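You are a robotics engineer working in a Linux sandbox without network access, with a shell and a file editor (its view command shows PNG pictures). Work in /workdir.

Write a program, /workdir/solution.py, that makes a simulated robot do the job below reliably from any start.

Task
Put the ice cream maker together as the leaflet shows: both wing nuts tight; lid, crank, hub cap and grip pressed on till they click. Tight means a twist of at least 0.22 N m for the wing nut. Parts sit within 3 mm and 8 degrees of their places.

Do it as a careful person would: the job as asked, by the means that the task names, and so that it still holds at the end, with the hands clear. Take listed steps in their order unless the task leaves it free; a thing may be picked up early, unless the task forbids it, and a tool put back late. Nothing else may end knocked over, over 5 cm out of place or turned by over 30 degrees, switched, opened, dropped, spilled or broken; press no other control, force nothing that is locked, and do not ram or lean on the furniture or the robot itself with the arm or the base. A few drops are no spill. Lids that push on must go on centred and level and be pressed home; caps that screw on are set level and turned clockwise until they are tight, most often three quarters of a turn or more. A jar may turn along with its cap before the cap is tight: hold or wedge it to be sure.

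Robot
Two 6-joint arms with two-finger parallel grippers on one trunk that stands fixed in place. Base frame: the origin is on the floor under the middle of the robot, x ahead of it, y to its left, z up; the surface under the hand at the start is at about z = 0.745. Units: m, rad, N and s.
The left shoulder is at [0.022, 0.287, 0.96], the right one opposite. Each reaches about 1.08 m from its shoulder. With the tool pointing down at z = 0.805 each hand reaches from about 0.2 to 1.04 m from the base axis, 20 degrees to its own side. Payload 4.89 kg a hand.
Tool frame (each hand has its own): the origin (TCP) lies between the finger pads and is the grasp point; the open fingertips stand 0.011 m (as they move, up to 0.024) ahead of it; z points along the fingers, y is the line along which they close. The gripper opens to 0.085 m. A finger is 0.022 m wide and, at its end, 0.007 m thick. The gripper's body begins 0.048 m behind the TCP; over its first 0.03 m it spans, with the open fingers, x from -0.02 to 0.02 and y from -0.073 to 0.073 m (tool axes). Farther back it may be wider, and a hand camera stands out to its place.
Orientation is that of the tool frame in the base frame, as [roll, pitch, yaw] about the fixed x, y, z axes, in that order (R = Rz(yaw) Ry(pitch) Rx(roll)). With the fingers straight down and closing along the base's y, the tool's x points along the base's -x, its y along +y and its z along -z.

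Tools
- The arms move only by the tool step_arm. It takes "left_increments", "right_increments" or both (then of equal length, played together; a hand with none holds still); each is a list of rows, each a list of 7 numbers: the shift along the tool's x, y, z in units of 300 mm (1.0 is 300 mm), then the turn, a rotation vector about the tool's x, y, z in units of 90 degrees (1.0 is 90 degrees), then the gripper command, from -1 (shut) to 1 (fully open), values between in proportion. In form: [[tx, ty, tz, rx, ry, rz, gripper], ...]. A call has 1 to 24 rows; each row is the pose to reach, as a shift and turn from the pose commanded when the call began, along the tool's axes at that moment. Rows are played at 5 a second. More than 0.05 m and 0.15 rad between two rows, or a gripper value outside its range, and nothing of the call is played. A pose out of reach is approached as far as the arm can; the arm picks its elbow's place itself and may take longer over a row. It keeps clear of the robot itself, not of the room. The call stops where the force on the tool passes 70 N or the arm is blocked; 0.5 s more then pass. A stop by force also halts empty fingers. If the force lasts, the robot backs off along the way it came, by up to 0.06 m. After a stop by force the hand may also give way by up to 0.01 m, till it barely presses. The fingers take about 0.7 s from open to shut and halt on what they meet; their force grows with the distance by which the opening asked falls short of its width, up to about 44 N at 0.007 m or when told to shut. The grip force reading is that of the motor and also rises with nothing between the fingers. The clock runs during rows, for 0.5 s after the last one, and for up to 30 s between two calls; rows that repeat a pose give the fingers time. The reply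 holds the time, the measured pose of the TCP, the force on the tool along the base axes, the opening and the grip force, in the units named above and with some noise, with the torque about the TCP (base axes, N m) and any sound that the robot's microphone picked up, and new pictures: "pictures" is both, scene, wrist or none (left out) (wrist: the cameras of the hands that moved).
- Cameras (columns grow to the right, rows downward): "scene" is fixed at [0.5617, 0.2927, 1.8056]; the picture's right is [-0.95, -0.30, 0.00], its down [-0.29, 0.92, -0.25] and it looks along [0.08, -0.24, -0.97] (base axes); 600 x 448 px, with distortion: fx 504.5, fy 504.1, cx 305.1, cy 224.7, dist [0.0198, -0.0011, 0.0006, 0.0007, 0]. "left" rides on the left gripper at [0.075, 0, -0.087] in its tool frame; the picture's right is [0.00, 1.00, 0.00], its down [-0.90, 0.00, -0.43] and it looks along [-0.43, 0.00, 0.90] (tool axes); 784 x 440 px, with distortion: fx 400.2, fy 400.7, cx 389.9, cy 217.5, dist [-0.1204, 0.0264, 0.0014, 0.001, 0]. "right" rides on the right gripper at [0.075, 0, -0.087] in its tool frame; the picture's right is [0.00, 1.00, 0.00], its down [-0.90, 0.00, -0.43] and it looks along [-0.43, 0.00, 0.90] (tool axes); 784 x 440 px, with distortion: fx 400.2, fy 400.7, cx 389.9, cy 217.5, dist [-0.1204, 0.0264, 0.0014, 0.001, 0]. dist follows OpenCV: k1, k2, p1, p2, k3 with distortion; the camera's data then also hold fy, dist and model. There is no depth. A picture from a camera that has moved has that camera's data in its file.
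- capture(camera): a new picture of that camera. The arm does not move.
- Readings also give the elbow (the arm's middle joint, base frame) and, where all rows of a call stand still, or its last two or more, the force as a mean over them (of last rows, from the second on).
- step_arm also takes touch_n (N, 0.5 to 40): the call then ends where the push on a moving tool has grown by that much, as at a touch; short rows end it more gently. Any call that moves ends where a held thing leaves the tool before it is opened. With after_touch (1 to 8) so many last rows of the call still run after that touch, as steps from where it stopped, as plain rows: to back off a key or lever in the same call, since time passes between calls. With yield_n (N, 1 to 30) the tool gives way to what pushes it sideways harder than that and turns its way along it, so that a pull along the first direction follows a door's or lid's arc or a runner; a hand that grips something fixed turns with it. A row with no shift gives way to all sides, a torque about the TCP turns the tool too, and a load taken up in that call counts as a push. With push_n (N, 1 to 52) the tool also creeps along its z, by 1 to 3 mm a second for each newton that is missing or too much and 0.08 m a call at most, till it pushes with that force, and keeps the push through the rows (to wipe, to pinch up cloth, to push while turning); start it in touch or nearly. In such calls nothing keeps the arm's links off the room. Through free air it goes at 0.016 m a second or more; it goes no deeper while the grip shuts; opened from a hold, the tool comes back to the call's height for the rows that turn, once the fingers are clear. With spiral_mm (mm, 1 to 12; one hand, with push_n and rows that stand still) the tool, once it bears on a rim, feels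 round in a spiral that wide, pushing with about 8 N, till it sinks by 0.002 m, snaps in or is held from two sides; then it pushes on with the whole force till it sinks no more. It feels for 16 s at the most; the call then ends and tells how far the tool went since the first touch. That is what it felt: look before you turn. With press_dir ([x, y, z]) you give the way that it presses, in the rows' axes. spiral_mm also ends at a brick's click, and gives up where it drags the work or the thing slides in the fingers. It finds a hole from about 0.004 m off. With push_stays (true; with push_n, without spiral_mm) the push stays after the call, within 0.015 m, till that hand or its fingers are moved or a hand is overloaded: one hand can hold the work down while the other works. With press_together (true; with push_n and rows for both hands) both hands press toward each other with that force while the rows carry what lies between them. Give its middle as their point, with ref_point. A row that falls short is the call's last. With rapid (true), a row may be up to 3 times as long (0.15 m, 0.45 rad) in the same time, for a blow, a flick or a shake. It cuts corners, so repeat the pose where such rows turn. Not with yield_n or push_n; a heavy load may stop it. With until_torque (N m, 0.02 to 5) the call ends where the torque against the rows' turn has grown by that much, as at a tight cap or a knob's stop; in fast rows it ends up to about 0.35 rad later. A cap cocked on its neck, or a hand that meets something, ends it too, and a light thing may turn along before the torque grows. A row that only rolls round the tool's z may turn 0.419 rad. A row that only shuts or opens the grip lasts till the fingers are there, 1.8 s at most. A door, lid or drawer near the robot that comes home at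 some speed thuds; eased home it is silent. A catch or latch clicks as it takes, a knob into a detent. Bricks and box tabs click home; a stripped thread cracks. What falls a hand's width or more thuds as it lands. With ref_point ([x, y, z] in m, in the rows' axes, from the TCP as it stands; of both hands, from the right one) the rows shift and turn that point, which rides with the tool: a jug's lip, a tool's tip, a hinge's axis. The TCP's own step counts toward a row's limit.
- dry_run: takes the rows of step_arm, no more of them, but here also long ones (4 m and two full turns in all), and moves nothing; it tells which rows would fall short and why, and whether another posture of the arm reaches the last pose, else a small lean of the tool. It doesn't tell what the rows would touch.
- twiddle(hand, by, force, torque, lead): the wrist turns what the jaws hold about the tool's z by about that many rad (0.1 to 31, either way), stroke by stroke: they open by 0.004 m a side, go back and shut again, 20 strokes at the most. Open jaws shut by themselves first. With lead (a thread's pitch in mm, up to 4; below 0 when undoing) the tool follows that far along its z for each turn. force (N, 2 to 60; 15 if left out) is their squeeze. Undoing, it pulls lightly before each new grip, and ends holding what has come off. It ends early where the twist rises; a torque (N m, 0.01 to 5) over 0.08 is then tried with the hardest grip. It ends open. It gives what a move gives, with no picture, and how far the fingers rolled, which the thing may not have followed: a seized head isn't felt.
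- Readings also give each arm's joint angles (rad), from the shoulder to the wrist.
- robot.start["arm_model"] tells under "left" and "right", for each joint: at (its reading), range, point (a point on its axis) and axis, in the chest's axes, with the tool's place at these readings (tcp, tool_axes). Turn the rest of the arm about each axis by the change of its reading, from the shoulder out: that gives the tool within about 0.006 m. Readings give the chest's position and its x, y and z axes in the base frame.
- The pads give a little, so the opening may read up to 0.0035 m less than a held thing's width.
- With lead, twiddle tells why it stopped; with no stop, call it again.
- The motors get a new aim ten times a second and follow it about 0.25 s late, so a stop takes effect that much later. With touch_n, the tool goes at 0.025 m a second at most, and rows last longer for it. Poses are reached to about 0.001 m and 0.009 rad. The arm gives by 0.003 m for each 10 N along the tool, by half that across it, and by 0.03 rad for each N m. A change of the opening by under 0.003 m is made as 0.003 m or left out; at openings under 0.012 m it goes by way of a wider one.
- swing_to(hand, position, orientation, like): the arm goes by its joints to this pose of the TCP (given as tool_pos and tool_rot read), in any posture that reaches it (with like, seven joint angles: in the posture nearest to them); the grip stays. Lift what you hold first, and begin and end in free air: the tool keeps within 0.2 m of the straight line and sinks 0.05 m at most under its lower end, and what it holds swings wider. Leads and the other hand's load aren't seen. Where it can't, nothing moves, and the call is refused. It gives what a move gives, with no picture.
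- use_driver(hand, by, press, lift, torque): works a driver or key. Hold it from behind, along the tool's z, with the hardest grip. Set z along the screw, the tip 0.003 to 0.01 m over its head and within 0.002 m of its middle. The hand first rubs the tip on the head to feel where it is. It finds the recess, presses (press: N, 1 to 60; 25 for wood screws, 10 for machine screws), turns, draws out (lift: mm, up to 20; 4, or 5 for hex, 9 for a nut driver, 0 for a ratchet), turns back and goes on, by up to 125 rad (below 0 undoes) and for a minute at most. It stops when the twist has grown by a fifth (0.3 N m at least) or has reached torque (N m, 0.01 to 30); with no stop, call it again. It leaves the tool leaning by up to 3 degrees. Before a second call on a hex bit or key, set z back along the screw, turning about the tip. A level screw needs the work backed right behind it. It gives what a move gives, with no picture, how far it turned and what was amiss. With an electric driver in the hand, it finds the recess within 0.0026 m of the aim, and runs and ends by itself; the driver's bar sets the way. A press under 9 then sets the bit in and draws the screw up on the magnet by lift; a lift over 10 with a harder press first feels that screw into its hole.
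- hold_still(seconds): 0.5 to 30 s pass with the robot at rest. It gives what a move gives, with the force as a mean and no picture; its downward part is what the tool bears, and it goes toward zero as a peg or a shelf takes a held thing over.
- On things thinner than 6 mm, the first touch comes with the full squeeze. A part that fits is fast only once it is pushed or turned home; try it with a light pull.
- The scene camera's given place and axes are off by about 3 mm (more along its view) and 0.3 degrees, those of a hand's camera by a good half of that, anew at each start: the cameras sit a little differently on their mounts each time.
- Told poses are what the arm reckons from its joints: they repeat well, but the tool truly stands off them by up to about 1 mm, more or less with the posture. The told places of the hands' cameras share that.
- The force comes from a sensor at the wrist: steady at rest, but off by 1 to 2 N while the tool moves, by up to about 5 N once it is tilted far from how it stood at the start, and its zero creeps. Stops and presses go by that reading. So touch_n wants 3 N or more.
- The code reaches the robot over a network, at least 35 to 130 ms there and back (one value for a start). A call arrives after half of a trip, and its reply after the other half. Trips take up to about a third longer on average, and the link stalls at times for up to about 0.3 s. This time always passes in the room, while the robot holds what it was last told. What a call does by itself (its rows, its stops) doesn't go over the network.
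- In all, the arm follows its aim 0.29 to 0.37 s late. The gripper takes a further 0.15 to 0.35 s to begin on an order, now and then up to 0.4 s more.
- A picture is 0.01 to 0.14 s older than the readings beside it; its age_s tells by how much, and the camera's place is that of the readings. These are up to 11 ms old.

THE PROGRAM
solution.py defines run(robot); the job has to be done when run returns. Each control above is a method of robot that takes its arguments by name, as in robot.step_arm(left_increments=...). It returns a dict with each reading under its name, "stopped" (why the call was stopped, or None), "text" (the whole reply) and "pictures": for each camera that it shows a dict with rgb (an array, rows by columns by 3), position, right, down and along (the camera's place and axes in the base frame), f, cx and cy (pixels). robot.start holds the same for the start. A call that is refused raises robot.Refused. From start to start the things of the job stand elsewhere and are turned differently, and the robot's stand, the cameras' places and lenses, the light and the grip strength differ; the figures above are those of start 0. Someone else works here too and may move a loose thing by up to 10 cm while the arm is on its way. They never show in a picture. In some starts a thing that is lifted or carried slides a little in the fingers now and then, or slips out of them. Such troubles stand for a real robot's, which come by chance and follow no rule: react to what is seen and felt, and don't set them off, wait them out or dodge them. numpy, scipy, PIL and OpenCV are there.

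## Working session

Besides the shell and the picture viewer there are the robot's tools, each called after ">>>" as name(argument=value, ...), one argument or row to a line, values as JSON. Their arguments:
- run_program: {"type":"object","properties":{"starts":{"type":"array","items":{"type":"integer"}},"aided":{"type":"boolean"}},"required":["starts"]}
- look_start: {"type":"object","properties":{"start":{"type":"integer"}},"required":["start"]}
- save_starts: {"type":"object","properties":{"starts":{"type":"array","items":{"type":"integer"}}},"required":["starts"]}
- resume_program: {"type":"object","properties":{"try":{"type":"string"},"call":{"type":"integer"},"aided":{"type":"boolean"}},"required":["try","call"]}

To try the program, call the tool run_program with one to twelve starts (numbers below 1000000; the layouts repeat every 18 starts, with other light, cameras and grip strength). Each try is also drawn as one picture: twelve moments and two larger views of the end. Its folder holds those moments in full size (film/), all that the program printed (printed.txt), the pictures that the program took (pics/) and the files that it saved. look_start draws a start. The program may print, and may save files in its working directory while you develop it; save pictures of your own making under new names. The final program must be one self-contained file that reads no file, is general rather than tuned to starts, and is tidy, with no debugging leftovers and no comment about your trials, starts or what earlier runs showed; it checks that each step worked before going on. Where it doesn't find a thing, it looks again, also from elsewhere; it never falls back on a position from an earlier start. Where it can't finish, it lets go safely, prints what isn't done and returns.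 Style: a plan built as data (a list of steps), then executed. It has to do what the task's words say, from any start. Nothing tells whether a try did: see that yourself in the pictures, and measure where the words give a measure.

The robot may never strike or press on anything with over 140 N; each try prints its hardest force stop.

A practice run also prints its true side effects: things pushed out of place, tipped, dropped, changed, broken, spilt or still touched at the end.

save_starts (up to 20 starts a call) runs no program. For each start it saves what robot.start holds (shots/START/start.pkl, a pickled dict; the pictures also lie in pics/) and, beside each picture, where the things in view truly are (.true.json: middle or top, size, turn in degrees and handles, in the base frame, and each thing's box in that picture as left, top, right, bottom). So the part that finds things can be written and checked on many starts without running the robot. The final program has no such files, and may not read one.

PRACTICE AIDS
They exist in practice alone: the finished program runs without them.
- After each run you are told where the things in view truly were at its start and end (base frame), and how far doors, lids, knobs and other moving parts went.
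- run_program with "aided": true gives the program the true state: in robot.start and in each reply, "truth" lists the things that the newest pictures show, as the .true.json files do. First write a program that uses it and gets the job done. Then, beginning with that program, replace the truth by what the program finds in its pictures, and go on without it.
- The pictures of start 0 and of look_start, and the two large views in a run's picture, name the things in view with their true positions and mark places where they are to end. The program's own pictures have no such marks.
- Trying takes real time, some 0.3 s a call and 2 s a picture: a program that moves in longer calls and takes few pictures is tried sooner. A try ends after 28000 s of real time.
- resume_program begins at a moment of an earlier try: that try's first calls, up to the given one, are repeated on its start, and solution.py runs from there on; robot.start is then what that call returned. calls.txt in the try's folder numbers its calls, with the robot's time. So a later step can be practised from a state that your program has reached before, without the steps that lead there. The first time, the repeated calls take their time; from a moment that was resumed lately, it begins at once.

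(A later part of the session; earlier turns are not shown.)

```bash
cd /workdir; cat src/f_grasp.py; cat dev/tail.py; cat dev/build.sh; cat dev/x_strip.py
```

```text
# ---------------------------------------------------------------- ways to hold a part

ANY_SPIN, ALONG_Y, ALONG_X = tuple(range(0, 360, 15)), (0, 180), (90, 270)


@dataclass
class Pinch:
    """A place on a part, in mm in its own frame, at which the fingers can take it."""
    at: tuple
    width: float
    bite: float  # how far the fingertips reach past it
    spins: tuple = ANY_SPIN  # degrees about the part's z from its y to the line along which they close
    leans: tuple = (0,)  # degrees about that line by which the tool may lean while the part is fitted


@dataclass
class Hold:
    """One way to hold a part."""
    pinch: Pinch
    at: np.ndarray  # the part's pose in the tool frame
    cost: float
    opening: float = WIDE_OPEN
    goal: np.ndarray = None  # the pose that the part is carried to


def holds(pinch, leans, asides=(0,)):
    for spin, lean, aside in itertools.product(pinch.spins, leans, asides):
        bite = 3 if aside else pinch.bite
        tool = (shift(np.multiply(pinch.at, MM)) @ turn(Z, spin) @ DOWN @ turn(Y, lean)
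                @ shift(aside * MM, 0, bite * MM - fingertip(pinch.width * MM)))
        yield Hold(pinch, inv(tool), abs(aside) / 2)


def strain(hand, tools):
    """How awkward each tool pose is; endless where it's out of reach or in the table."""
    good, roll = hand.posture(tools)[:2]
    good &= (tools[:, 2, :3] @ gripper_corners().T).min(1) + tools[:, 2, 3] > TABLE + 0.004
    leans = np.degrees(np.arccos(np.clip(-tools[:, 2, 2], -1, 1)))
    return np.where(good & (leans < 80), (leans / 30) ** 2 + (roll / 2.5) ** 2, np.inf)


@functools.lru_cache(maxsize=None)
def gripper_corners():
    return corners_of(np.vstack([PALM.hull, HOUSING.hull]))


def crowding(clearance, least=0.3 * MM):
    return np.inf if clearance < least else max(0, 5 - clearance / MM) * 0.8


def room_to_take(hand, thing, hold):
    """Set the opening with which the fingers come down best round a part, and tell what that costs."""
    tool, width = thing.pose @ inv(hold.at), hold.pinch.width * MM
    way = [tool @ shift(0, 0, -back) for back in (0.003, 0.015, 0.03, 0.05)]
    if not hand.reaches(*way, shift(0, 0, 0.04) @ tool) or hand.clearance([tool], width, [thing])[0] < 0.3 * MM:
        return np.inf
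    best = np.inf
    for spare, cost in ((24, 0), (16, 0.3), (10, 1), (6, 2)):
        opening = min(width + spare * MM, WIDE_OPEN)
        cost += crowding(hand.clearance(way, opening).min())
        if cost < best:
            best, hold.opening = cost, opening
        if best < 1:
            break
    return best


def best_hold(hand, thing, choices, goals, goal_costs, rise):
    """The easiest way to take a part and bring it to one of the goals from a height; None if there is none."""
    taking = strain(hand, np.array([thing.pose @ inv(hold.at) for hold in choices])) + [hold.cost for hold in choices]
    choices, taking = [hold for hold, cost in zip(choices, taking) if cost < np.inf], taking[taking < np.inf]
    if not choices or not len(goals):
        return None
    tools = goals[None] @ np.array([inv(hold.at) for hold in choices])[:, None]
    placing = np.maximum(*[strain(hand, (shift(0, 0, up) @ tools).reshape(-1, 4, 4)) for up in (0, rise)])
    costs = taking[:, None] + placing.reshape(len(choices), -1) + goal_costs
    best, least, taken = None, np.inf, {}
    for _ in range(200):
        k, g = np.unravel_index(np.argmin(costs), costs.shape)
        hold, cost = choices[k], costs[k, g]
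        if cost >= least:
            break
        if k not in taken:
            taken[k] = room_to_take(hand, thing, hold)
            costs[k] += taken[k]
            continue
        costs[k, g] = np.inf
        way = [shift(0, 0, up) @ tools[k, g] for up in (0.004, 0.015, 0.03)]
        cost += crowding(hand.clearance(way, min(hold.pinch.width * MM + 0.012, WIDE_OPEN), [thing]).min())
        if cost < least:
            best, least = replace(hold, goal=goals[g], cost=cost), cost
    return best


def resting_goals(room, thing, up):
    """Poses on free, flat spots in which to set a part down, and their costs: the more upright, the better.

    up is the direction in the part's frame that points up now.
    """
    shape, lean = thing.shape, angle(up, Z)
    spots = room.free_spots(thing, min(shape.radius, 0.06) + 0.03 if shape is not BRIDGE else 0.12)
    costs = 8 * norm(spots - thing.middle) + 8 * norm(spots[:, :2] - (0.68, np.sign(thing.middle[1]) * 0.25))
    chosen = []
    for k in np.argsort(costs):
        if len(chosen) < 5 and all(norm(spots[k] - spots[other]) > 0.07 for other in chosen):
            chosen.append(k)
    goals, goal_costs = [], []
    for target, cost in [(0, 0), (25, 15), (lean, 60)] + [(min(lean, 90), 30 if lean > 115 else 60)]:
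        leaning = swing((turn(np.cross(Z, up) + 1e-9 * X, target))[:3, 2], Z)
        if shape is CRANK and target == 0:
            leaning = turn(Y, 12)
        points = carry(leaning, shape.hull)
        leaning = shift(-np.r_[carry(leaning, shape.middle[None])[0, :2], points[:, 2].min()]) @ leaning
        for k, yaw in itertools.product(chosen, range(0, 360, 30)):
            goals.append(shift(spots[k]) @ turn(Z, yaw) @ leaning)
            goal_costs.append(cost + costs[k])
    return np.array(goals), np.array(goal_costs)


# ================= development logging
import pickle, traceback, time
np.set_printoptions(precision=1, suppress=True, linewidth=200)
_log=open('log.txt','w'); _print=print
def log(*a): _log.write(' '.join(map(str,a))+'\n'); _log.flush()
def print(*a): log(f'PRINT #{_spy.n}',*a)
_TN={'tub':'ice cream maker tub','can':'cream can','dasher':'dasher','bridge':'freezer bridge','bushing':'shaft bushing','lid':'cream can lid','first wing nut':'wing nut','second wing nut':'wing nut','crank':'freezer crank','hub cap':'hub cap','grip':'crank grip'}
_all={}
class Spy:
    def __init__(s,r): s.r=r; s.start=r.start; s.Refused=r.Refused; s.truth=[]; s.n=0; s.t=0; s.pics=[]
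    def __getattr__(s,name):
        def call(**k):
            s.n+=1; r=getattr(s.r,name)(**k)
            if name=='capture':
                if r.get('truth'):
                    s.truth=r['truth']
                    for q in s.truth: _all[q['name'],tuple(np.round(q['centre'][:2],2)) if q['name']=='wing nut' else 0]=q
                return r
            s.t=r['time_s']; h=k.get('hand') or ('left' if 'left_increments' in k else 'right')
            opts={a:b for a,b in k.items() if 'increments' not in a and a!='press_dir'}
            extra={a[:28]:str(b)[:90] for a,b in r.items() if not a.startswith(('left_','right_','chest','stopped')) and a not in('text','pictures','time_s','truth') and 'joints allow' not in a}
            rows=k.get(h+'_increments',[])
            if opts or extra or r['stopped'] or len(rows)==1:
                log(f"   #{s.n} t={s.t} {h[0]} n={len(rows)} p={np.array(r[h+'_tool_pos'])*1000} F={r[h+'_ft_force']} Mz={r[h+'_ft_torque'][2]} w={r[h+'_gripper_width']*1000:.1f}",opts or '',(r['stopped'] or '')[14:70].split(': ')[-1],extra or '')
            return r
        return call
def _err(name,shape,at):
    ts=[t for t in _spy.truth if t['name']==_TN.get(name)]
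    if at is None: return 'none'
    c=carry(at,shape.middle[None])[0]; out=f"c={c*1000} yaw={heading(at[:3,0]):.0f} tilt={tilt(at):.1f}"
    if ts:
        t=min(ts,key=lambda t:norm(c-t['centre'])); out+=f" ERR={(c-t['centre'])*1000} true yaw={t['yaw']} tilt={t['tilt']}"
    return out
def _fit(f): return f"share={f.share:.2f} {np.array(f.shares)*100} seen={np.array(f.seen)*100}" if f else 'nofit'
def _wrap(cls,name,after=None,before=None):
    f=getattr(cls,name)
    def g(self,*a,**k):
        pre=before(self,*a,**k) if before else None
        r=f(self,*a,**k)
        if after: after(self,r,pre,*a,**k)
        return r
    setattr(cls,name,g)
def _sv(j):
    out=[]
    for t in j.room.things:
        ts=[q for q in _all.values() if q['name']==_TN.get(t.name)]
        if t.fitted is None and t.name in _TN: out.append(t.name.split()[-1]+':'+('NONE' if t.pose is None else '?' if not ts else f"{min(norm(t.middle-q['centre']) for q in ts)*1000:.0f}"))
    return ' '.join(out)+f" tub={j.tub.middle*1000} yaw={heading(j.tub.pose[:3,0]):.0f} true={[q['yaw'] for q in _all.values() if 'tub' in q['name']]} boards={[(j.named[k].middle[:2]*100).round().tolist() for k in ('right board','left board') if j.named[k].pose is not None]}"
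_wrap(Job,'survey',lambda j,r,p:log(f'survey #{_spy.n} t={_spy.t}',_sv(j)))
_wrap(Room,'polish',lambda j,r,p,t,at,v:log(f' polish #{_spy.n}',t.name,_fit(r),_err(t.name,t.shape,r.pose)))
_wrap(Job,'sight',lambda j,r,p,st,v:log(f' sight #{_spy.n}',st.host,_fit(r),'moved',(j.seat(st)[:3,3]-p[:3,3])*1000,_err(st.host,j.named[st.host].shape,j.named[st.host].pose)),lambda j,st,v:j.seat(st))
_wrap(Job,'fit_tub',lambda j,r,p,v,*a:a or log(f' tub #{_spy.n}',_fit(r),'moved',(r.pose-j.tub.pose)[:3,3]*1000,f"{heading(r.pose[:3,0])-heading(j.tub.pose[:3,0]):.2f}"))
def _g(j,r,p,h,hold,v):
    got=inv(v.eye@inv(h.lens.eye))@r.pose; pin=np.array([hold.pinch.at])*MM
    log(f' gauge #{_spy.n}',_fit(r),'shift',(carry(got,pin)-carry(p,pin))[0]*1000,'turn',np.degrees(rotvec(got@inv(p))),'SLID' if h.held_at is not p else '',_err(h.load.name,h.load.shape,h.tool@h.held_at))
_wrap(Job,'gauge',_g,lambda j,h,*a,**k:h.held_at)
_wrap(Job,'take',lambda j,r,p,h,t,hold:log(f' took #{_spy.n}',_fit(r),f'w={h.width*1000:.1f}'),lambda j,h,t,hold:log(f' take #{_spy.n}',h.side,t.name,hold.pinch.at,f'open={hold.opening*1000:.0f} cost={hold.cost:.1f} lean {180-tilt(t.pose@inv(hold.at)):.0f}->{180-tilt(hold.goal@inv(hold.at)):.0f} tilt {tilt(t.pose):.0f}->{tilt(hold.goal):.0f}',hold.goal[:3,3]*1000))
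_wrap(Job,'fit',None,lambda j,st:log(f'STEP {st.part} t={_spy.t} #{_spy.n}'))
_wrap(Job,'pass_ledge',lambda j,r,p,h,g,st,l:log(f' ledge #{_spy.n} {l} calls={_spy.n-p} off={(r-g)[:2,3]*1000} h={j.height(h,st):.1f}'),lambda *a:_spy.n)
_wrap(Job,'feel_top',lambda j,r,p,h,*a:log(f' felt #{_spy.n}',(h.held_at-p)[:3,3]*1000),lambda j,h,*a:h.held_at)
_wrap(Job,'insert',lambda j,r,p,h,g,st:log(f' inserted #{_spy.n} h={j.height(h,st):.1f}'))
for _n in ('lay','click','screw'): _wrap(Job,_n,lambda j,r,p,h,st:log(f' finished #{_spy.n} h={j.height(h,st):.1f} sounds={h.sounds}'))
_wrap(Job,'stroke',lambda j,r,p,h,free,pace,**k:log(f' stroke #{_spy.n} pace={pace} z={(h.tool@h.held_at)[2,3]*1000:.1f} M={h.torque[2]-free:.2f} F={h.force} {r}'))
_wrap(Job,'examine',lambda j,r,p,st,v:log(f' examine #{_spy.n}',_fit(r),'off',(r.pose[:3,3]-j.seat(st)[:3,3])*1000,_err(st.part,j.named[st.part].shape,r.pose)))
_views=[]
def _seen(h,v,p): _views.append(dict(n=_spy.n,side=h.side,eye=v.eye,tool=h.tool,width=h.width,tuning=v.tuning,lens=h.lens.eye,load=h.load and h.load.name,held=h.held_at,truth=_spy.truth,poses={t.name:t.pose for t in h.room.things},top=h.room.top))
_wrap(Hand,'look',_seen)
_run=run
def run(robot):
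    global _spy
    _spy=Spy(robot); t0=time.time()
    try: _run(_spy)
    except Exception: log(traceback.format_exc()); _print(traceback.format_exc()[-400:])
    finally: log('END t',_spy.t,'real',round(time.time()-t0)); pickle.dump(_views,open('views.pkl','wb'))
#!/bin/bash
cd /workdir; cat src/[a-z]_*.py "$@" > solution.py; python -c "import ast;ast.parse(open('solution.py').read())" && wc -l solution.py

_screw0=Job.screw
def _screw(self,hand,step):
    _screw0(self,hand,step)
    if step.part.startswith('second') and _spy.start['left_tool_pos'][1]*1e4%3<1:
        for k in range(25):
            if hand.roll>2.9 or 'crack' in hand.sounds: break
            hand.twist(2,1); log(f' strip {k} roll={np.degrees(hand.roll):.1f} M={hand.torque[2]:.2f} w={hand.width*1000:.1f} F={hand.force} {hand.sounds}')
Job.screw=_screw
```

```bash
cd /workdir; cat src/a_base.py | sed -n 1,108p; sed -n 1,140p src/d_search.py; ls; ls tries 2>/dev/null | tail -3
```

```text
"""Put the ice cream maker together as its leaflet shows.

The hand cameras find every part by fitting its shape to the edges in several
pictures. A part that lies wrongly is stood up first. Then it is picked up,
measured again in the fingers, put in its place by sight and touch, and
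checked. The job is the list PLAN near the end of this file.
"""
import contextlib
import copy
import functools
import itertools
from dataclasses import dataclass, replace

import cv2
import numpy as np
from scipy.spatial import ConvexHull
from scipy.spatial.transform import Rotation

# ---------------------------------------------------------------- geometry

MM = 0.001
X, Y, Z = np.eye(3)


def unit(v):
    v = np.asarray(v, float)
    return v / np.maximum(np.linalg.norm(v, axis=-1, keepdims=True), 1e-12)


def norm(v):
    return np.linalg.norm(v, axis=-1)


def pose(rot=np.eye(3), at=(0, 0, 0)):
    out = np.eye(4)
    out[:3, :3], out[:3, 3] = rot, at
    return out


def shift(*xyz):
    return pose(at=np.ravel(xyz))


def turn(axis, degrees):
    return pose(Rotation.from_rotvec(unit(axis) * np.radians(degrees)).as_matrix())


def inv(p):
    return pose(p[:3, :3].T, -p[:3, :3].T @ p[:3, 3])


def rigid(p):
    """The pose, rid of rounding errors."""
    left, _, right = np.linalg.svd(p[:3, :3])
    return pose(left @ right, p[:3, 3])


def carry(p, points):
    """The points, moved by a pose or by each of a stack of poses."""
    return points @ np.swapaxes(p[..., :3, :3], -1, -2) + p[..., None, :3, 3]


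def rotvec(p):
    return Rotation.from_matrix(p[..., :3, :3]).as_rotvec()


def angle(a, b):
    return np.degrees(np.arccos(np.clip(unit(a) @ unit(b), -1, 1)))


def tilt(p):
    return angle(p[:3, 2], Z)


def heading(v):
    return np.degrees(np.arctan2(v[1], v[0]))


def level(p):
    """The pose, stood exactly upright."""
    return shift(p[:3, 3]) @ turn(Z, heading(p[:3, 0]))


def swing(a, b):
    """The shortest turn that takes direction a to direction b."""
    axis = np.cross(a, b)
    if norm(axis) < 1e-9:
        axis = np.cross(a, X if abs(unit(a)[0]) < 0.9 else Y)
    return turn(axis, angle(a, b))


def about(point, p):
    """The turn p, made about a point."""
    return shift(point) @ p @ shift(-np.asarray(point))


def blend(a, b, shares):
    """Poses on the straight way from a to b."""
    shares = np.atleast_1d(shares)[:, None]
    out = np.tile(np.eye(4), (len(shares), 1, 1))
    out[:, :3, :3] = a[:3, :3] @ Rotation.from_rotvec(shares * rotvec(inv(a) @ b)).as_matrix()
    out[:, :3, 3] = a[:3, 3] + shares * (b[:3, 3] - a[:3, 3])
    return out


def gap(a, b):
    """Distance and angle in degrees between two poses."""
    return norm(a[:3, 3] - b[:3, 3]), np.degrees(norm(rotvec(inv(a) @ b)))


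# ---------------------------------------------------------------- finding things

TABLE, BOARD = 0.745, 0.755
EDGE_POINTS, FACE_POINTS, RING_POINTS = 56, 20, 16
SIGHTS = np.array([[np.sqrt(1 - z * z) * np.cos(2.4 * k), np.sqrt(1 - z * z) * np.sin(2.4 * k), z]
                   for k, z in enumerate(np.linspace(-0.995, 0.995, 160))])


@dataclass(eq=False)
class Thing:
    name: str
    shape: Shape
    colours: tuple
    alike: int  # at how many turns about its z it looks the same; 0 if it is round
    pinches: tuple = ()  # where the fingers can take it; the first is the one to fit it by
    plain: float = 0.42  # the share of its edges that must show before a fit is believed
    pose: np.ndarray = None  # None while its place isn't known
    fitted: np.ndarray = None  # its pose in the tub's frame, once it sits in the ice cream maker

    @property
    def loose(self):
        return bool(self.pinches)

    @property
    def middle(self):
        return carry(self.pose, self.shape.middle[None])[0]

    def attitudes(self):
        """Turns that sample all the ways in which it can lie."""
        step = 18 if self.loose else 6
        spins = np.arange(0, -360 / self.alike, -step) if self.alike else [0]
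        angles = [(yaw, lean, spin) for lean in range(0, 181 if self.loose else 1, step) for spin in spins
                  for yaw in np.linspace(0, 360, 1 + int(360 / step * np.sin(np.radians(lean))), endpoint=False)]
        return Rotation.from_euler("ZYZ", angles, degrees=True).as_matrix()


@functools.lru_cache(maxsize=None)
def sketch(shape, sight):
    """A shape from one of the SIGHTS, as points about its middle with a run and a weight each.

    They lie on its edges, then on its faces, then in a ring just outside it.
    """
    toward = SIGHTS[sight]
    points, across, _, lengths = outline(shape, shape.middle + (0.3 + shape.radius) * toward, 3 * EDGE_POINTS)
    edges = np.c_[points, np.cross(across, toward), lengths * len(points) / EDGE_POINTS]
    plane = swing(Z, toward)[:3, :2]
    flat = shape.skin @ plane
    cells = np.int32((flat - flat.min(0)) / shape.radius * 12) @ (1, 100)
    order = np.lexsort((-shape.skin @ toward, cells))
    front = np.random.default_rng(0).permutation(order[np.r_[True, np.diff(cells[order]) > 0]])
    faces = np.c_[shape.skin[front], np.zeros((len(front), 3)), np.full(len(front), len(front) * shape.radius / 120)]
    corners = shape.skin[ConvexHull(flat).vertices]
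    runs = np.roll(corners, -1, 0) - corners
    summed = np.r_[0, np.cumsum(norm(runs @ plane))]
    marks = np.interp((np.arange(RING_POINTS) + 0.5) * summed[-1] / RING_POINTS, summed, np.arange(len(summed)))
    sides = marks.astype(int)
    ring = (corners[sides] + (marks - sides)[:, None] * runs[sides]
            + (0.08 * shape.radius + 3 * MM) * unit(np.cross(runs[sides], toward)))
    out = np.vstack([edges[np.linspace(0, len(edges) - 1, EDGE_POINTS).astype(int)],
                     faces[np.arange(FACE_POINTS) % len(faces)] / (1, 1, 1, 1, 1, 1, FACE_POINTS),
                     np.c_[ring, np.zeros((RING_POINTS, 3)), np.full(RING_POINTS, summed[-1] / RING_POINTS)]])
    out[:, :3] -= shape.middle
    return np.float32(out)


def level_grid(low, high, cell, height):
    x, y = np.meshgrid(np.arange(low[0], high[0], cell), np.arange(low[1], high[1], cell))
    return np.stack([x, y, np.full_like(x, height)], -1)


class Patch:
    """What a view shows round a point, laid on a level grid: the edges of a thing's colour, by direction."""

    WAYS = 12

    def __init__(self, view, thing, centre, tint, free):
        self.view, self.shape, self.eye = view, thing.shape, np.float32(view.eye[:3, 3])
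        self.cell = np.clip(self.shape.radius / 30, 0.7 * MM, 2 * MM + self.shape.radius / 150)
        half = 1.7 * self.shape.radius + 0.012
        self.corner = np.float32(centre - (half, half, 0))
        grid = level_grid(centre - half, centre + half, self.cell, centre[2])
        spacing = self.cell * view.focal[0] / norm(centre - self.eye)
        soft = cv2.GaussianBlur(view.rgb, (0, 0), max(0.3, 0.45 * spacing))
        rgb, tint, free = view.flatten(grid, soft, tint, free)
        self.in_sight = free[len(free) // 3:-len(free) // 3, len(free) // 3:-len(free) // 3].mean()
        gx, gy = slopes_of(rgb)
        xx, yy, xy = np.sum(gx * gx, 2), np.sum(gy * gy, 2), np.sum(gx * gy, 2)
        slope, way = np.sqrt(xx + yy), np.arctan2(2 * xy, xx - yy) / 2
        cells = np.float32(np.indices(slope.shape)[::-1].transpose(1, 2, 0))
        step = np.stack([np.cos(way), np.sin(way)], -1)
        ridge = np.all([slope >= cv2.remap(slope, cells + k * step, None, cv2.INTER_LINEAR) for k in (-1, 1)], 0)
        self.tint, self.free = cv2.blur(tint, (3, 3)), free > 0.9
        self.edges = ridge * clearness(slope, 0) * (0.25 + 0.75 * cv2.dilate(self.tint, np.ones((5, 5)))) * self.free
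        off = (way[None] * self.WAYS / np.pi - np.arange(self.WAYS)[:, None, None]) % self.WAYS
        self.off = np.minimum(off, self.WAYS - off)

    def spread(self, blur):
        """Set how far (m) from an edge a point still counts."""
        cells = max(blur / self.cell, 0.8)
        out = np.float32(self.edges * np.exp(-0.5 * (self.off / (0.7 + cells / 6)) ** 2))
        for axis in (1, 2):
            out = functools.reduce(np.maximum, (np.roll(out, k, axis) * np.float32(np.exp(-0.5 * (k / cells) ** 2))
                                                for k in range(-int(2 * cells + 1), int(2 * cells + 2))))
        self.gain = np.float32(self.free * np.vstack([out - 0.22, [self.tint - 0.3, np.minimum(0.4 - self.tint, 0)]]))
        self.gain[:, [0, -1]] = self.gain[:, :, [0, -1]] = 0

    def score(self, turns, middles, offsets=((0, 0),)):
        """How well the shape's edges are borne out, for each pose and each level offset."""
        turns, middles = np.float32(turns), np.float32(middles)
        sights, index = np.unique(np.argmax(((self.eye - middles)[:, None] @ turns)[:, 0] @ SIGHTS.T, 1),
                                  return_inverse=True)
        drawn = np.array([sketch(self.shape, sight) for sight in sights])[index]
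        rays = drawn[..., :3] @ turns.transpose(0, 2, 1) + (middles - self.eye)[:, None]
        runs = drawn[..., 3:6] @ turns.transpose(0, 2, 1)
        slant = rays[..., :2] / np.minimum(rays[..., 2:], -1e-3)
        runs = runs[..., :2] - slant * runs[..., 2:]
        ways = np.int32(np.round(np.arctan2(runs[..., 0], -runs[..., 1]) * self.WAYS / np.pi)) % self.WAYS
        ways[:, EDGE_POINTS:] = self.WAYS + np.repeat([0, 1], [FACE_POINTS, RING_POINTS])
        cells = np.int32((slant * (self.corner[2] - self.eye[2]) + (self.eye - self.corner)[:2]) / self.cell + 0.5)
        rows, columns = self.free.shape
        return np.stack([np.einsum("ij,ij->i", drawn[..., 6], self.gain[
            ways, np.clip(cells[..., 1] + dy, 0, rows - 1), np.clip(cells[..., 0] + dx, 0, columns - 1)])
            for dx, dy in np.int32(np.round(np.divide(offsets, self.cell)))], 1)


def distinct(thing, turns, middles, scores, count, apart):
    """The best poses that differ from each other by a share of the thing's size."""
    chosen, scores = [], scores.copy()
    while len(chosen) < count and np.isfinite(scores.max()):
        k = np.argmax(scores)
        chosen.append(k)
        same = norm(middles - middles[k]) / thing.shape.radius + norm(turns[:, :, 2] - turns[k, :, 2]) < apart
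        if thing.alike:
            same &= np.abs(turns[:, :, 0] @ turns[k, :, 0]) > np.cos(apart)
        scores[same] = -np.inf
    return chosen


data
dev
montage.py
pics
runs
shots
solution.py
src
start0
v
```

```bash
cd /workdir; sed -n 140,311p src/d_search.py; ls runs | tail -3; ls runs/$(ls runs | tail -1)
```

```text
def guesses(thing, patches, centre, floors, room, count=6):
    """The poses near a point that fit the patches best, each with its score."""
    shape, chance = thing.shape, np.random.default_rng(0)
    size = min(shape.radius, 0.1)

    def sunk(turns, middles):
        """What a pose loses for reaching into the table or other things."""
        points = (shape.outposts(24) - shape.middle) @ turns.transpose(0, 2, 1) + middles[:, None]
        depth = -room.distance(points, [thing], far=0).min(1)
        return thing.loose * len(patches) * 0.3 * size * np.maximum(0, depth / MM - 2 - 20 * size)

    turns = thing.attitudes()
    heights = -((shape.hull - shape.middle) @ turns[:, 2].T).min(0)
    middles = np.vstack([np.c_[np.tile(centre[:2], (len(turns), 1)), floor + heights] for floor in floors])
    turns = np.tile(turns, (len(floors), 1, 1))
    offsets = np.mgrid[-3:4, -3:4].reshape(2, -1).T * (0.15 * shape.radius + MM)
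    for patch in patches:
        patch.spread(0.13 * size + MM)
    scores = sum(patch.score(turns, middles, offsets) for patch in patches)
    middles[:, :2] += offsets[scores.argmax(1)]
    scores = scores.max(1) - 0.5 * sunk(turns, middles)
    upright = np.argmax(scores - 9 * (turns[:, 2, 2] < 0.99))
    chosen = [upright, *distinct(thing, turns, middles, scores, 23, 0.4)]
    turns, middles = turns[chosen], middles[chosen]
    for scale in (1, 0.6, 0.36, 0.2):
        for patch in patches:
            patch.spread(0.1 * size * scale + 0.5 * MM)
        for _ in range(2):
            jolts = chance.normal(size=(len(turns), 40, 6)) * scale * (1, 1, 1, 1, 1, 0.6)
            jolts[:, 0] = jolts[0, :, :2] = 0
            jolts[..., [0, 1, 5]] *= thing.loose
            spins = Rotation.from_rotvec(0.12 * size / shape.radius * jolts[..., :3].reshape(-1, 3)).as_matrix()
            turns = spins @ np.repeat(turns, 40, 0)
            middles = (middles[:, None] + 0.07 * size * jolts[..., 3:]).reshape(-1, 3)
            scores = sum(patch.score(turns, middles)[:, 0] for patch in patches) - sunk(turns, middles)
            best = np.arange(0, len(scores), 40) + scores.reshape(-1, 40).argmax(1)
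            turns, middles, scores = turns[best], middles[best], scores[best]
    return [(scores[k] / len(patches), pose(turns[k], middles[k]) @ shift(-shape.middle))
            for k in {0, *distinct(thing, turns, middles, scores, count, 0.3)} if scores[k] > 0]


class Room:
    """What is known of the table and the things on it."""

    def __init__(self, things):
        self.things = things
        self.top = None  # points round the rim of the table top

    def bodies(self, skip=()):
        return [(thing.shape, thing.pose) for thing in self.things if thing.pose is not None and thing not in skip]

    def distance(self, points, skip=(), far=0.05):
        return np.minimum(points[..., 2] - TABLE, distance_to(self.bodies(skip), points, far))

    def find_table(self, views):
        grid = level_grid((0.2, -1.1), (1.6, 1.1), 0.005, TABLE)
        wood, seen = np.sum([view.flatten(grid, view.colour(["table"]) * view.uncovered([]), view.uncovered([]))
                             for view in views], 0)
        wood = cv2.morphologyEx(np.uint8(cv2.blur(wood / (seen + 0.1), (3, 3)) > 0.5), cv2.MORPH_OPEN, np.ones((3, 3)))
        _, labels, stats, _ = cv2.connectedComponentsWithStats(cv2.morphologyEx(wood, cv2.MORPH_CLOSE, np.ones((13, 13))))
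        points = grid[labels == 1 + np.argmax(stats[1:, cv2.CC_STAT_AREA])]
        corners = points[ConvexHull(points[:, :2]).vertices]
        rim = np.vstack([np.linspace(a, b, 8) for a, b in zip(corners, np.roll(corners, 1, 0))])
        self.top = rim - 6 * MM * unit(rim - rim.mean(0))

    def spots(self, thing, views, tints, frees, count):
        """Points over the table where most of the thing's colour is seen."""
        shape = thing.shape
        cell = max(shape.radius / 10, 3 * MM)
        votes, grids = [], []
        tops = np.arange(0.015, shape.high[2] + 0.02, 0.05) if thing.loose else [min(shape.high[2] * 0.7, 0.1)]
        for height in tops:
            grid = level_grid(self.top.min(0), self.top.max(0), cell, TABLE + height)
            total, weight = 0, 0.3
            for view, tint, free in zip(views, tints, frees):
                laid = np.dstack(view.flatten(grid, cv2.blur(tint * free, (3, 3)), free))
                inner, outer = (cv2.GaussianBlur(laid, (0, 0), k * shape.radius / cell) for k in (0.45, 1.2))
                stands_out = inner[..., 0] / (inner[..., 1] + 0.05) - outer[..., 0] / (outer[..., 1] + 0.05)
                total, weight = total + inner[..., 1] * np.sqrt(np.maximum(stands_out, 0)), weight + inner[..., 1]
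            votes.append(total / weight)
            grids.append(grid)
        votes, points, out = np.ravel(votes), np.reshape(grids, (-1, 3)), []
        while len(out) < count and votes.max() > 0.08:
            out.append(points[np.argmax(votes)])
            votes[norm((points - out[-1])[:, :2]) < shape.radius] = 0
        return out

    def fits_in(self, thing, at):
        """Whether a thing could lie so: on the table, and not inside another."""
        points = carry(at, thing.shape.skin[::len(thing.shape.skin) // 200 + 1])
        middle = tuple(np.float32(points.mean(0)[:2]))
        sunk = self.distance(points, [thing]) < -3 * MM - 0.03 * thing.shape.radius
        return cv2.pointPolygonTest(np.float32(self.top[:, :2]), middle, False) > 0 and sunk.mean() < 0.08

    def search(self, thing, views, near=None, tries=3):
        """The best fit of a thing in these views, near a point or anywhere on the table, and its score."""
        others = self.bodies([thing] + [other for other in self.things if thing.loose and "board" in other.colours])
        tints = [view.colour(thing.colours) * view.cover([self.top]) for view in views]
        frees = [view.uncovered(others) for view in views]
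        floors = (TABLE, BOARD) if thing.loose else (TABLE,)
        found = []
        for spot in [near] if near is not None else self.spots(thing, views, tints, frees, tries):
            centre = np.r_[spot[:2], TABLE + 0.005 + thing.shape.middle[2] * 0.8]
            patches = [Patch(view, thing, centre, tint, free) for view, tint, free in zip(views, tints, frees)]
            patches.sort(key=lambda patch: -patch.in_sight / norm(patch.eye - centre))
            patches = [patch for patch in patches[:4] if patch.in_sight > 0.2]
            if patches:
                found += [(score, at, [patch.view for patch in patches])
                          for score, at in guesses(thing, patches, centre, floors, self) if self.fits_in(thing, at)]
        found.sort(key=lambda guess: -guess[0])
        give = (5, 5, 5, 10, 10, 10) if thing.loose else (8, 8, 1, 0.1, 0.1, 5)
        fits = [(score, refine(thing.shape, at, seen_in, self.bodies([thing]), give, blurs=(2.5, 1.5, 1, 0.8)))
                for score, at, seen_in in found[:7] if score > 0.6 * found[0][0]]
        return max([(score * fit.share ** 2, fit) for score, fit in fits], key=lambda pair: pair[0], default=(0, None))

    def polish(self, thing, at, views):
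        """The closest fit near a pose; one that stands level is preferred where it fits as well."""
        shape, bodies, chance = thing.shape, self.bodies([thing]), np.random.default_rng(0)
        best = refine(shape, at, views, bodies, (4, 4, 4, 6, 6, 6), blurs=(3, 2, 1.3, 0.8))
        for jolt in chance.normal(size=(5, 6)):
            middle = carry(best.pose, shape.middle[None])[0]
            start = shift(1.2 * MM * jolt[:3]) @ about(middle, turn(jolt[3:], 3)) @ best.pose
            fit = refine(shape, start, views, bodies, (4, 4, 4, 6, 6, 6), blurs=(2.5, 1.5, 1, 0.8))
            best = max(best, fit, key=lambda fit: fit.share)
        if shape is BRIDGE and tilt(best.pose) > 90:
            best.pose = best.pose @ about(shape.middle, turn(X, 180))
        if tilt(best.pose) < 12:
            start = about(carry(best.pose, shape.middle[None])[0], swing(best.pose[:3, 2], Z)) @ best.pose
            flat = refine(shape, start, views, bodies, (4, 4, 3, 0.003, 0.003, 6), blurs=(3, 2, 1.3, 1, 0.8))
            best = flat if flat.share > best.share - 0.04 else best
        over = self.distance(carry(best.pose, shape.skin), [thing]).min()
        if -4 * MM < over < 2 * MM:
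            best.pose = shift(0, 0, -over / 2) @ best.pose
        return best

    def free_spots(self, thing, radius):
        """Points on the table or a board with flat, empty room all round."""
        disc = np.c_[np.vstack([circle(radius * k, count=16) for k in (1, 0.66, 0.33)]), np.full(48, 0.012)]
        rim, out = np.float32(self.top[:, :2]), []
        for floor in (TABLE, BOARD):
            grid = level_grid((0.5, -0.5), (0.9, 0.55), 0.025, floor).reshape(-1, 3)
            flat = np.abs(self.distance(grid[:, None] + disc, [thing]) - 0.012).max(1) < 1.5 * MM
            out += [point for point in grid[flat] if cv2.pointPolygonTest(rim, tuple(point[:2]), True) > radius + 0.04]
        return np.reshape(out, (-1, 3))

    def survey(self, groups, views):
        """Find the things of each group; of those that look alike, the plainest is taken first."""
        for group in groups:
            missing = [thing for thing in group if thing.pose is None and thing.fitted is None]
            while missing:
                results = [self.search(thing, views) for thing in missing]
                best = np.argmax([score for score, _ in results])
                thing, fit = missing.pop(best), results[best][1]
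                if fit:
                    thing.pose = fit.pose


def label_side(at, views, bodies):
    """The tub's pose, turned so that its pale label is on its -y side."""
    around = np.radians([-15, -8, 0, 8, 15])
    normals = np.c_[np.sin(around), -np.cos(around), 0 * around]
    points = np.array([(71.5 + 0.08 * z) * normals + z * Z for z in (45, 55, 65)]) * MM
    blues = [], []
    for (k, half), view in itertools.product(enumerate(HALF_TURNS), views):
        places = carry(at @ half, points)
        facing = np.sum(unit(view.eye[:3, 3] - places) @ (at @ half)[:3, :3] * normals, -1)
        seen = (facing > 0.3) & view.sees(places.reshape(-1, 3), bodies).reshape(facing.shape)
        if seen.sum() > 5:
            blue = view.flatten(places, view.rgb)[0][..., 2]
            blues[k].append(np.median(blue[seen]) / np.median(view.rgb[..., 2]))
    return at @ HALF_TURNS[np.argmax([np.median(side) if side else 0.32 for side in blues])]
018_start64
018_start66
018_start71
calls.txt
film
film.png
log.txt
pics
printed.txt
solution.py
views.pkl
```

```bash
cd /workdir; grep -n -A3 -E "^(TUB|CAN|DASHER|LID|BRIDGE|BUSHING|NUT|CRANK|CAP|GRIP|STUDS|SHAFT|PIN|FORE_STUD|HIND_STUD|STUD_X|PIN_X|RAIL_BOARD|PEG_BOARD|LEAFLET|PALM|HOUSING|PAD|CAMERA)\b" src/b_shapes.py | cut -c1-220 | head -120; cat dev/p1.py; cat dev/show.py
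```

```text
176:STUD_X, PIN_X = 94, 66
177-
178-EARS = [box((76.5, 107.5), (-15.5, 15.5), (130, 140), at=half, step=2) for half in HALF_TURNS]
179-BOLTS = [Solid([(0, 140), (3.8, 140), (3.8, 162), (3, 163), (0, 163)], at=half @ shift(STUD_X * MM, 0, 0))
--
181:TUB = Shape(
182-    Solid([(0, 0), (70, 0), (80, 125), (70.8, 125), (61.5, 16), (0, 16)], step=5),
183-    Solid([(38.8, 16), (46.5, 16), (46.5, 31.5), (42.8, 31.5), (38.8, 26.5)], step=5),
184-    *[box((79, 86), (-14, 14), (103, 130), at=half, step=4) for half in HALF_TURNS], *EARS, *BOLTS)
185:CAN = Shape(Solid([(0, 0), (38, 0), (38, 105), (36, 105), (36, 4), (0, 4)], step=3))
186:DASHER = Shape(
187-    Solid([(0, 7), (5, 7), (5, 170.8), (3.8, 172), (0, 172)], step=2),
188-    Solid(oblong((28, 33.7), (0, 5)), step=3),
189-    *[box((-29.5, 29.5), (-3, 3), (z - 3, z + 3), step=3) for z in (4, 44, 83.5)],
--
191:LID = Shape(Solid([(39, 0), (41.7, 0), (41.7, 11.2), (14, 11.2), (14, 24), (5.75, 24), (5.75, 8), (39, 8)], step=2))
192:BRIDGE = Shape(Solid(oblong((-108, 108), (-17, 17)), circle(9.5), circle(4.8, -STUD_X, 16), circle(4.8, STUD_X, 16),
193-                     depth=(0, 12), step=3))
194:BUSHING = Shape(Solid([(5.4, 0), (7.8, 0), (9, 1.5), (9, 12), (15, 12), (15, 21), (5.4, 21)]))
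195:NUT = Shape(
196-    Solid([(4.5, 0), (9, 0), (8.5, 10.7), (4.5, 10.7)]),
197-    *[Solid([(6, 1), (14.5, 3.5), (21.5, 12.5), (20, 18.5), (16, 19.8), (12, 18.5), (6, 10.7)], depth=(-2, 2),
198-            at=half @ UPRIGHT) for half in HALF_TURNS])
199:CRANK = Shape(
200-    Solid(oblong((5.5, 13), (0, 21.6))),
201-    box((9, PIN_X), (-7.8, 7.8), (14, 21.6), step=2),
202-    rod(11, (14, 21.6), PIN_X),
--
204:CAP = Shape(Solid([(6.2, 0), (10.6, 0), (11, 1), (11, 10), (10, 12.7), (7.5, 16), (4, 17.6), (0, 18), (0, 10), (5.3, 10)]))
205:GRIP = Shape(Solid([(5, 0), (9, 0), (12.5, 28.5), (13.2, 40.5), (11.4, 46.2), (5.5, 50), (0, 50), (0, 26), (5, 26)]))
206:STUDS, FORE_STUD, HIND_STUD = Shape(*EARS, *BOLTS), Shape(BOLTS[0]), Shape(BOLTS[1])
207:SHAFT = Shape(Solid([(0, 100), (5, 100), (5, 170.8), (3.8, 172), (0, 172)]))
208:PIN = Shape(*CRANK.solids[2:])
209-PLATE = box((-135, 135), (-140, 140), (0, 10), step=8)
210:PEG_BOARD = Shape(PLATE, rod(4.2, (10, 23), 60, -60))
211:RAIL_BOARD = Shape(
212-    PLATE, rod(4.2, (10, 28), -85, -80), rod(3.5, (10, 24), 70, -80),
213-    *[box((x - 4, x + 4), (75, 125), (10, 18), step=3) for x in (-50, 50)])
214:LEAFLET = Shape(Solid([(-95, 0), (100, 0), (97, 265)], depth=(-210, 210), at=SIDEWAYS, step=10))
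215-
216-
217-def fingertip(width):
--
222:CAMERA = pose(np.array([Y, unit([-0.9022, 0, -0.4315]), unit([-0.4315, 0, 0.9022])]).T, (0.075, 0, -0.087))
223:PAD = [(-11, -37.5), (11, -37.5), (11, -4.5), (10.4, -2.2), (8.8, -0.6), (6.5, 0),
224-       (-6.5, 0), (-8.8, -0.6), (-10.4, -2.2), (-11, -4.5)]
225-FINGER = Shape(
226-    Solid(PAD, depth=(-7.3, 0), at=UPRIGHT, step=3),
--
228:PALM = Shape(
229-    Solid([(-20, -48), (20, -48), (40, -75), (40, -105), (-40, -105), (-40, -75)], depth=(-20, 20), at=SIDEWAYS, step=8),
230-    rod(38, (-200, -90), step=14),
231-    box((-56, -36), (-15, 15), (-120, -83), step=10))
232:HOUSING = Shape(box((-15, 15), (-15, 50), (-26, 2), at=CAMERA, step=8))
233-
234-
235-@functools.lru_cache(maxsize=None)
"""plan every step offline from the poses seen earlier"""
from fake import *
NM={'ice cream maker leaflet':'leaflet','ice cream maker tub':'tub','second ice cream maker parts board':'right board','first ice cream maker parts board':'left board','freezer bridge':'bridge','dasher':'dasher','cream can lid':'lid','cream can':'can','freezer crank':'crank','shaft bushing':'bushing','hub cap':'hub cap','crank grip':'grip','wing nut':'first wing nut','wing nut 2':'second wing nut'}
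def setup(st):
    job=Job(Fake(st)); d=dataset(st+18); vs=survey_views(d,False); balance(vs[:6]); balance(vs[6:]); job.room.find_table(vs)
    P=pickle.load(open(f'/workdir/data/poses{st+18}.pkl','rb')); P.update(pickle.load(open(f'/workdir/data/close{st}.pkl','rb')))
    for k,v in P.items(): job.named[NM[k]].pose=v
    for k in ('right board','left board'): job.named[k].pose=true_pose(d['truth'][[a for a,b in NM.items() if b==k][0]])
    t=job.tub; t.pose=label_side(t.pose,vs,job.room.bodies()); ty=d['truth']['ice cream maker tub']['yaw']
    if abs((heading(t.pose[:3,0])-ty+180)%360-180)>5: print('LABEL wrong',st)
    job.boards=[d['truth'][k]['yaw'] for k in NM if 'board' in k]
    return job
if __name__=='__main__':
  for st in map(int,sys.argv[1:]):
    job=setup(st); out=[]; t0=time.time()
    job.locate=lambda thing:None
    job.gauge=lambda *a,**k:None
    job.fit_tub=lambda v,*a:Fit(job.tub.pose,[1],[1],1); job.sight=lambda *a:None; job.feel_top=lambda *a:None
    def take(hand,thing,hold):
        out.append(f"{hand.side[0]}{thing.name.split()[-1][:3]}({tilt(thing.pose):.0f}>{tilt(hold.goal):.0f} L{180-tilt(thing.pose@inv(hold.at)):.0f}>{180-tilt(hold.goal@inv(hold.at)):.0f} o{hold.opening*1000-hold.pinch.width:.0f} c{hold.cost:.0f})" if hold.cost>4.5 or tilt(thing.pose)>25 else '.')
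        tool=thing.pose@inv(hold.at); job.use(hand).grip(hold.opening); hand.travel(tool@shift(0,0,-0.05)); hand.slide(tool); hand.grip(hold.pinch.width*MM)
        hand.load,hand.held_at,thing.pose=thing,hold.at,None
    job.take=take
    def set_down(hand,goal,hold=None):
        hand.travel(shift(0,0,0.025)@goal@inv(hand.held_at)); hand.slide(goal@inv(hand.held_at)); hand.let_go()
    job.set_down=set_down
    for step in PLAN:
        thing=job.named[step.part]
        try:
            hand,hold=job.prepare(step); job.inspect(hand,step); job.take(hand,thing,hold); job.lift(hand)
            goal=job.hover(hand,hold,step); job.insert(hand,goal,step); job.lower(hand,goal,0); hand.let_go()
            v=job.inspect(hand,step,2)
        except Trouble as e:
            out.append(f'!!{step.part}: {e}'); thing.pose=job.seat(step)
            for h in job.hands: h.load=None; h.slide(shift(0,0,0.1)@h.tool)
        job.mount(thing,thing.pose)
    print(st%18,f"{time.time()-t0:.0f}s t={job.latest['time_s']}",' '.join(out))
"""show.py run start [from] [to] [-v]: a compact piece of a run's log"""
import sys,re,glob
a=[x for x in sys.argv[1:] if x!='-v']; verbose='-v' in sys.argv
f=glob.glob(f'/workdir/runs/{int(a[0]):03d}_start{a[1]}/log.txt')[0]; lo=int(a[2]) if len(a)>2 else 0; hi=int(a[3]) if len(a)>3 else 1e9; n=0
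for l in open(f):
    m=re.search(r'#(\d+)',l); n=int(m.group(1)) if m else n
    l=re.sub(r"'(left|right) joints allow[^\]]*\]',? ?",'',l.rstrip()).replace(' {}','').replace('the force on the tool changed by as much','TOUCH').replace('the force on the tool changed by as muc','TOUCH').replace('the force on the tool changed by as mu','TOUCH')
    l=re.sub(r'\s+',' ',l).replace('[ ','[').replace(' ]',']').replace("'",'').replace(', ',' ')
    if l.startswith(' #') and not verbose and not re.search('push_n|heard|TOUCH|torque|left the',l): continue
    if lo<=n<=hi: print(l[:190])
```

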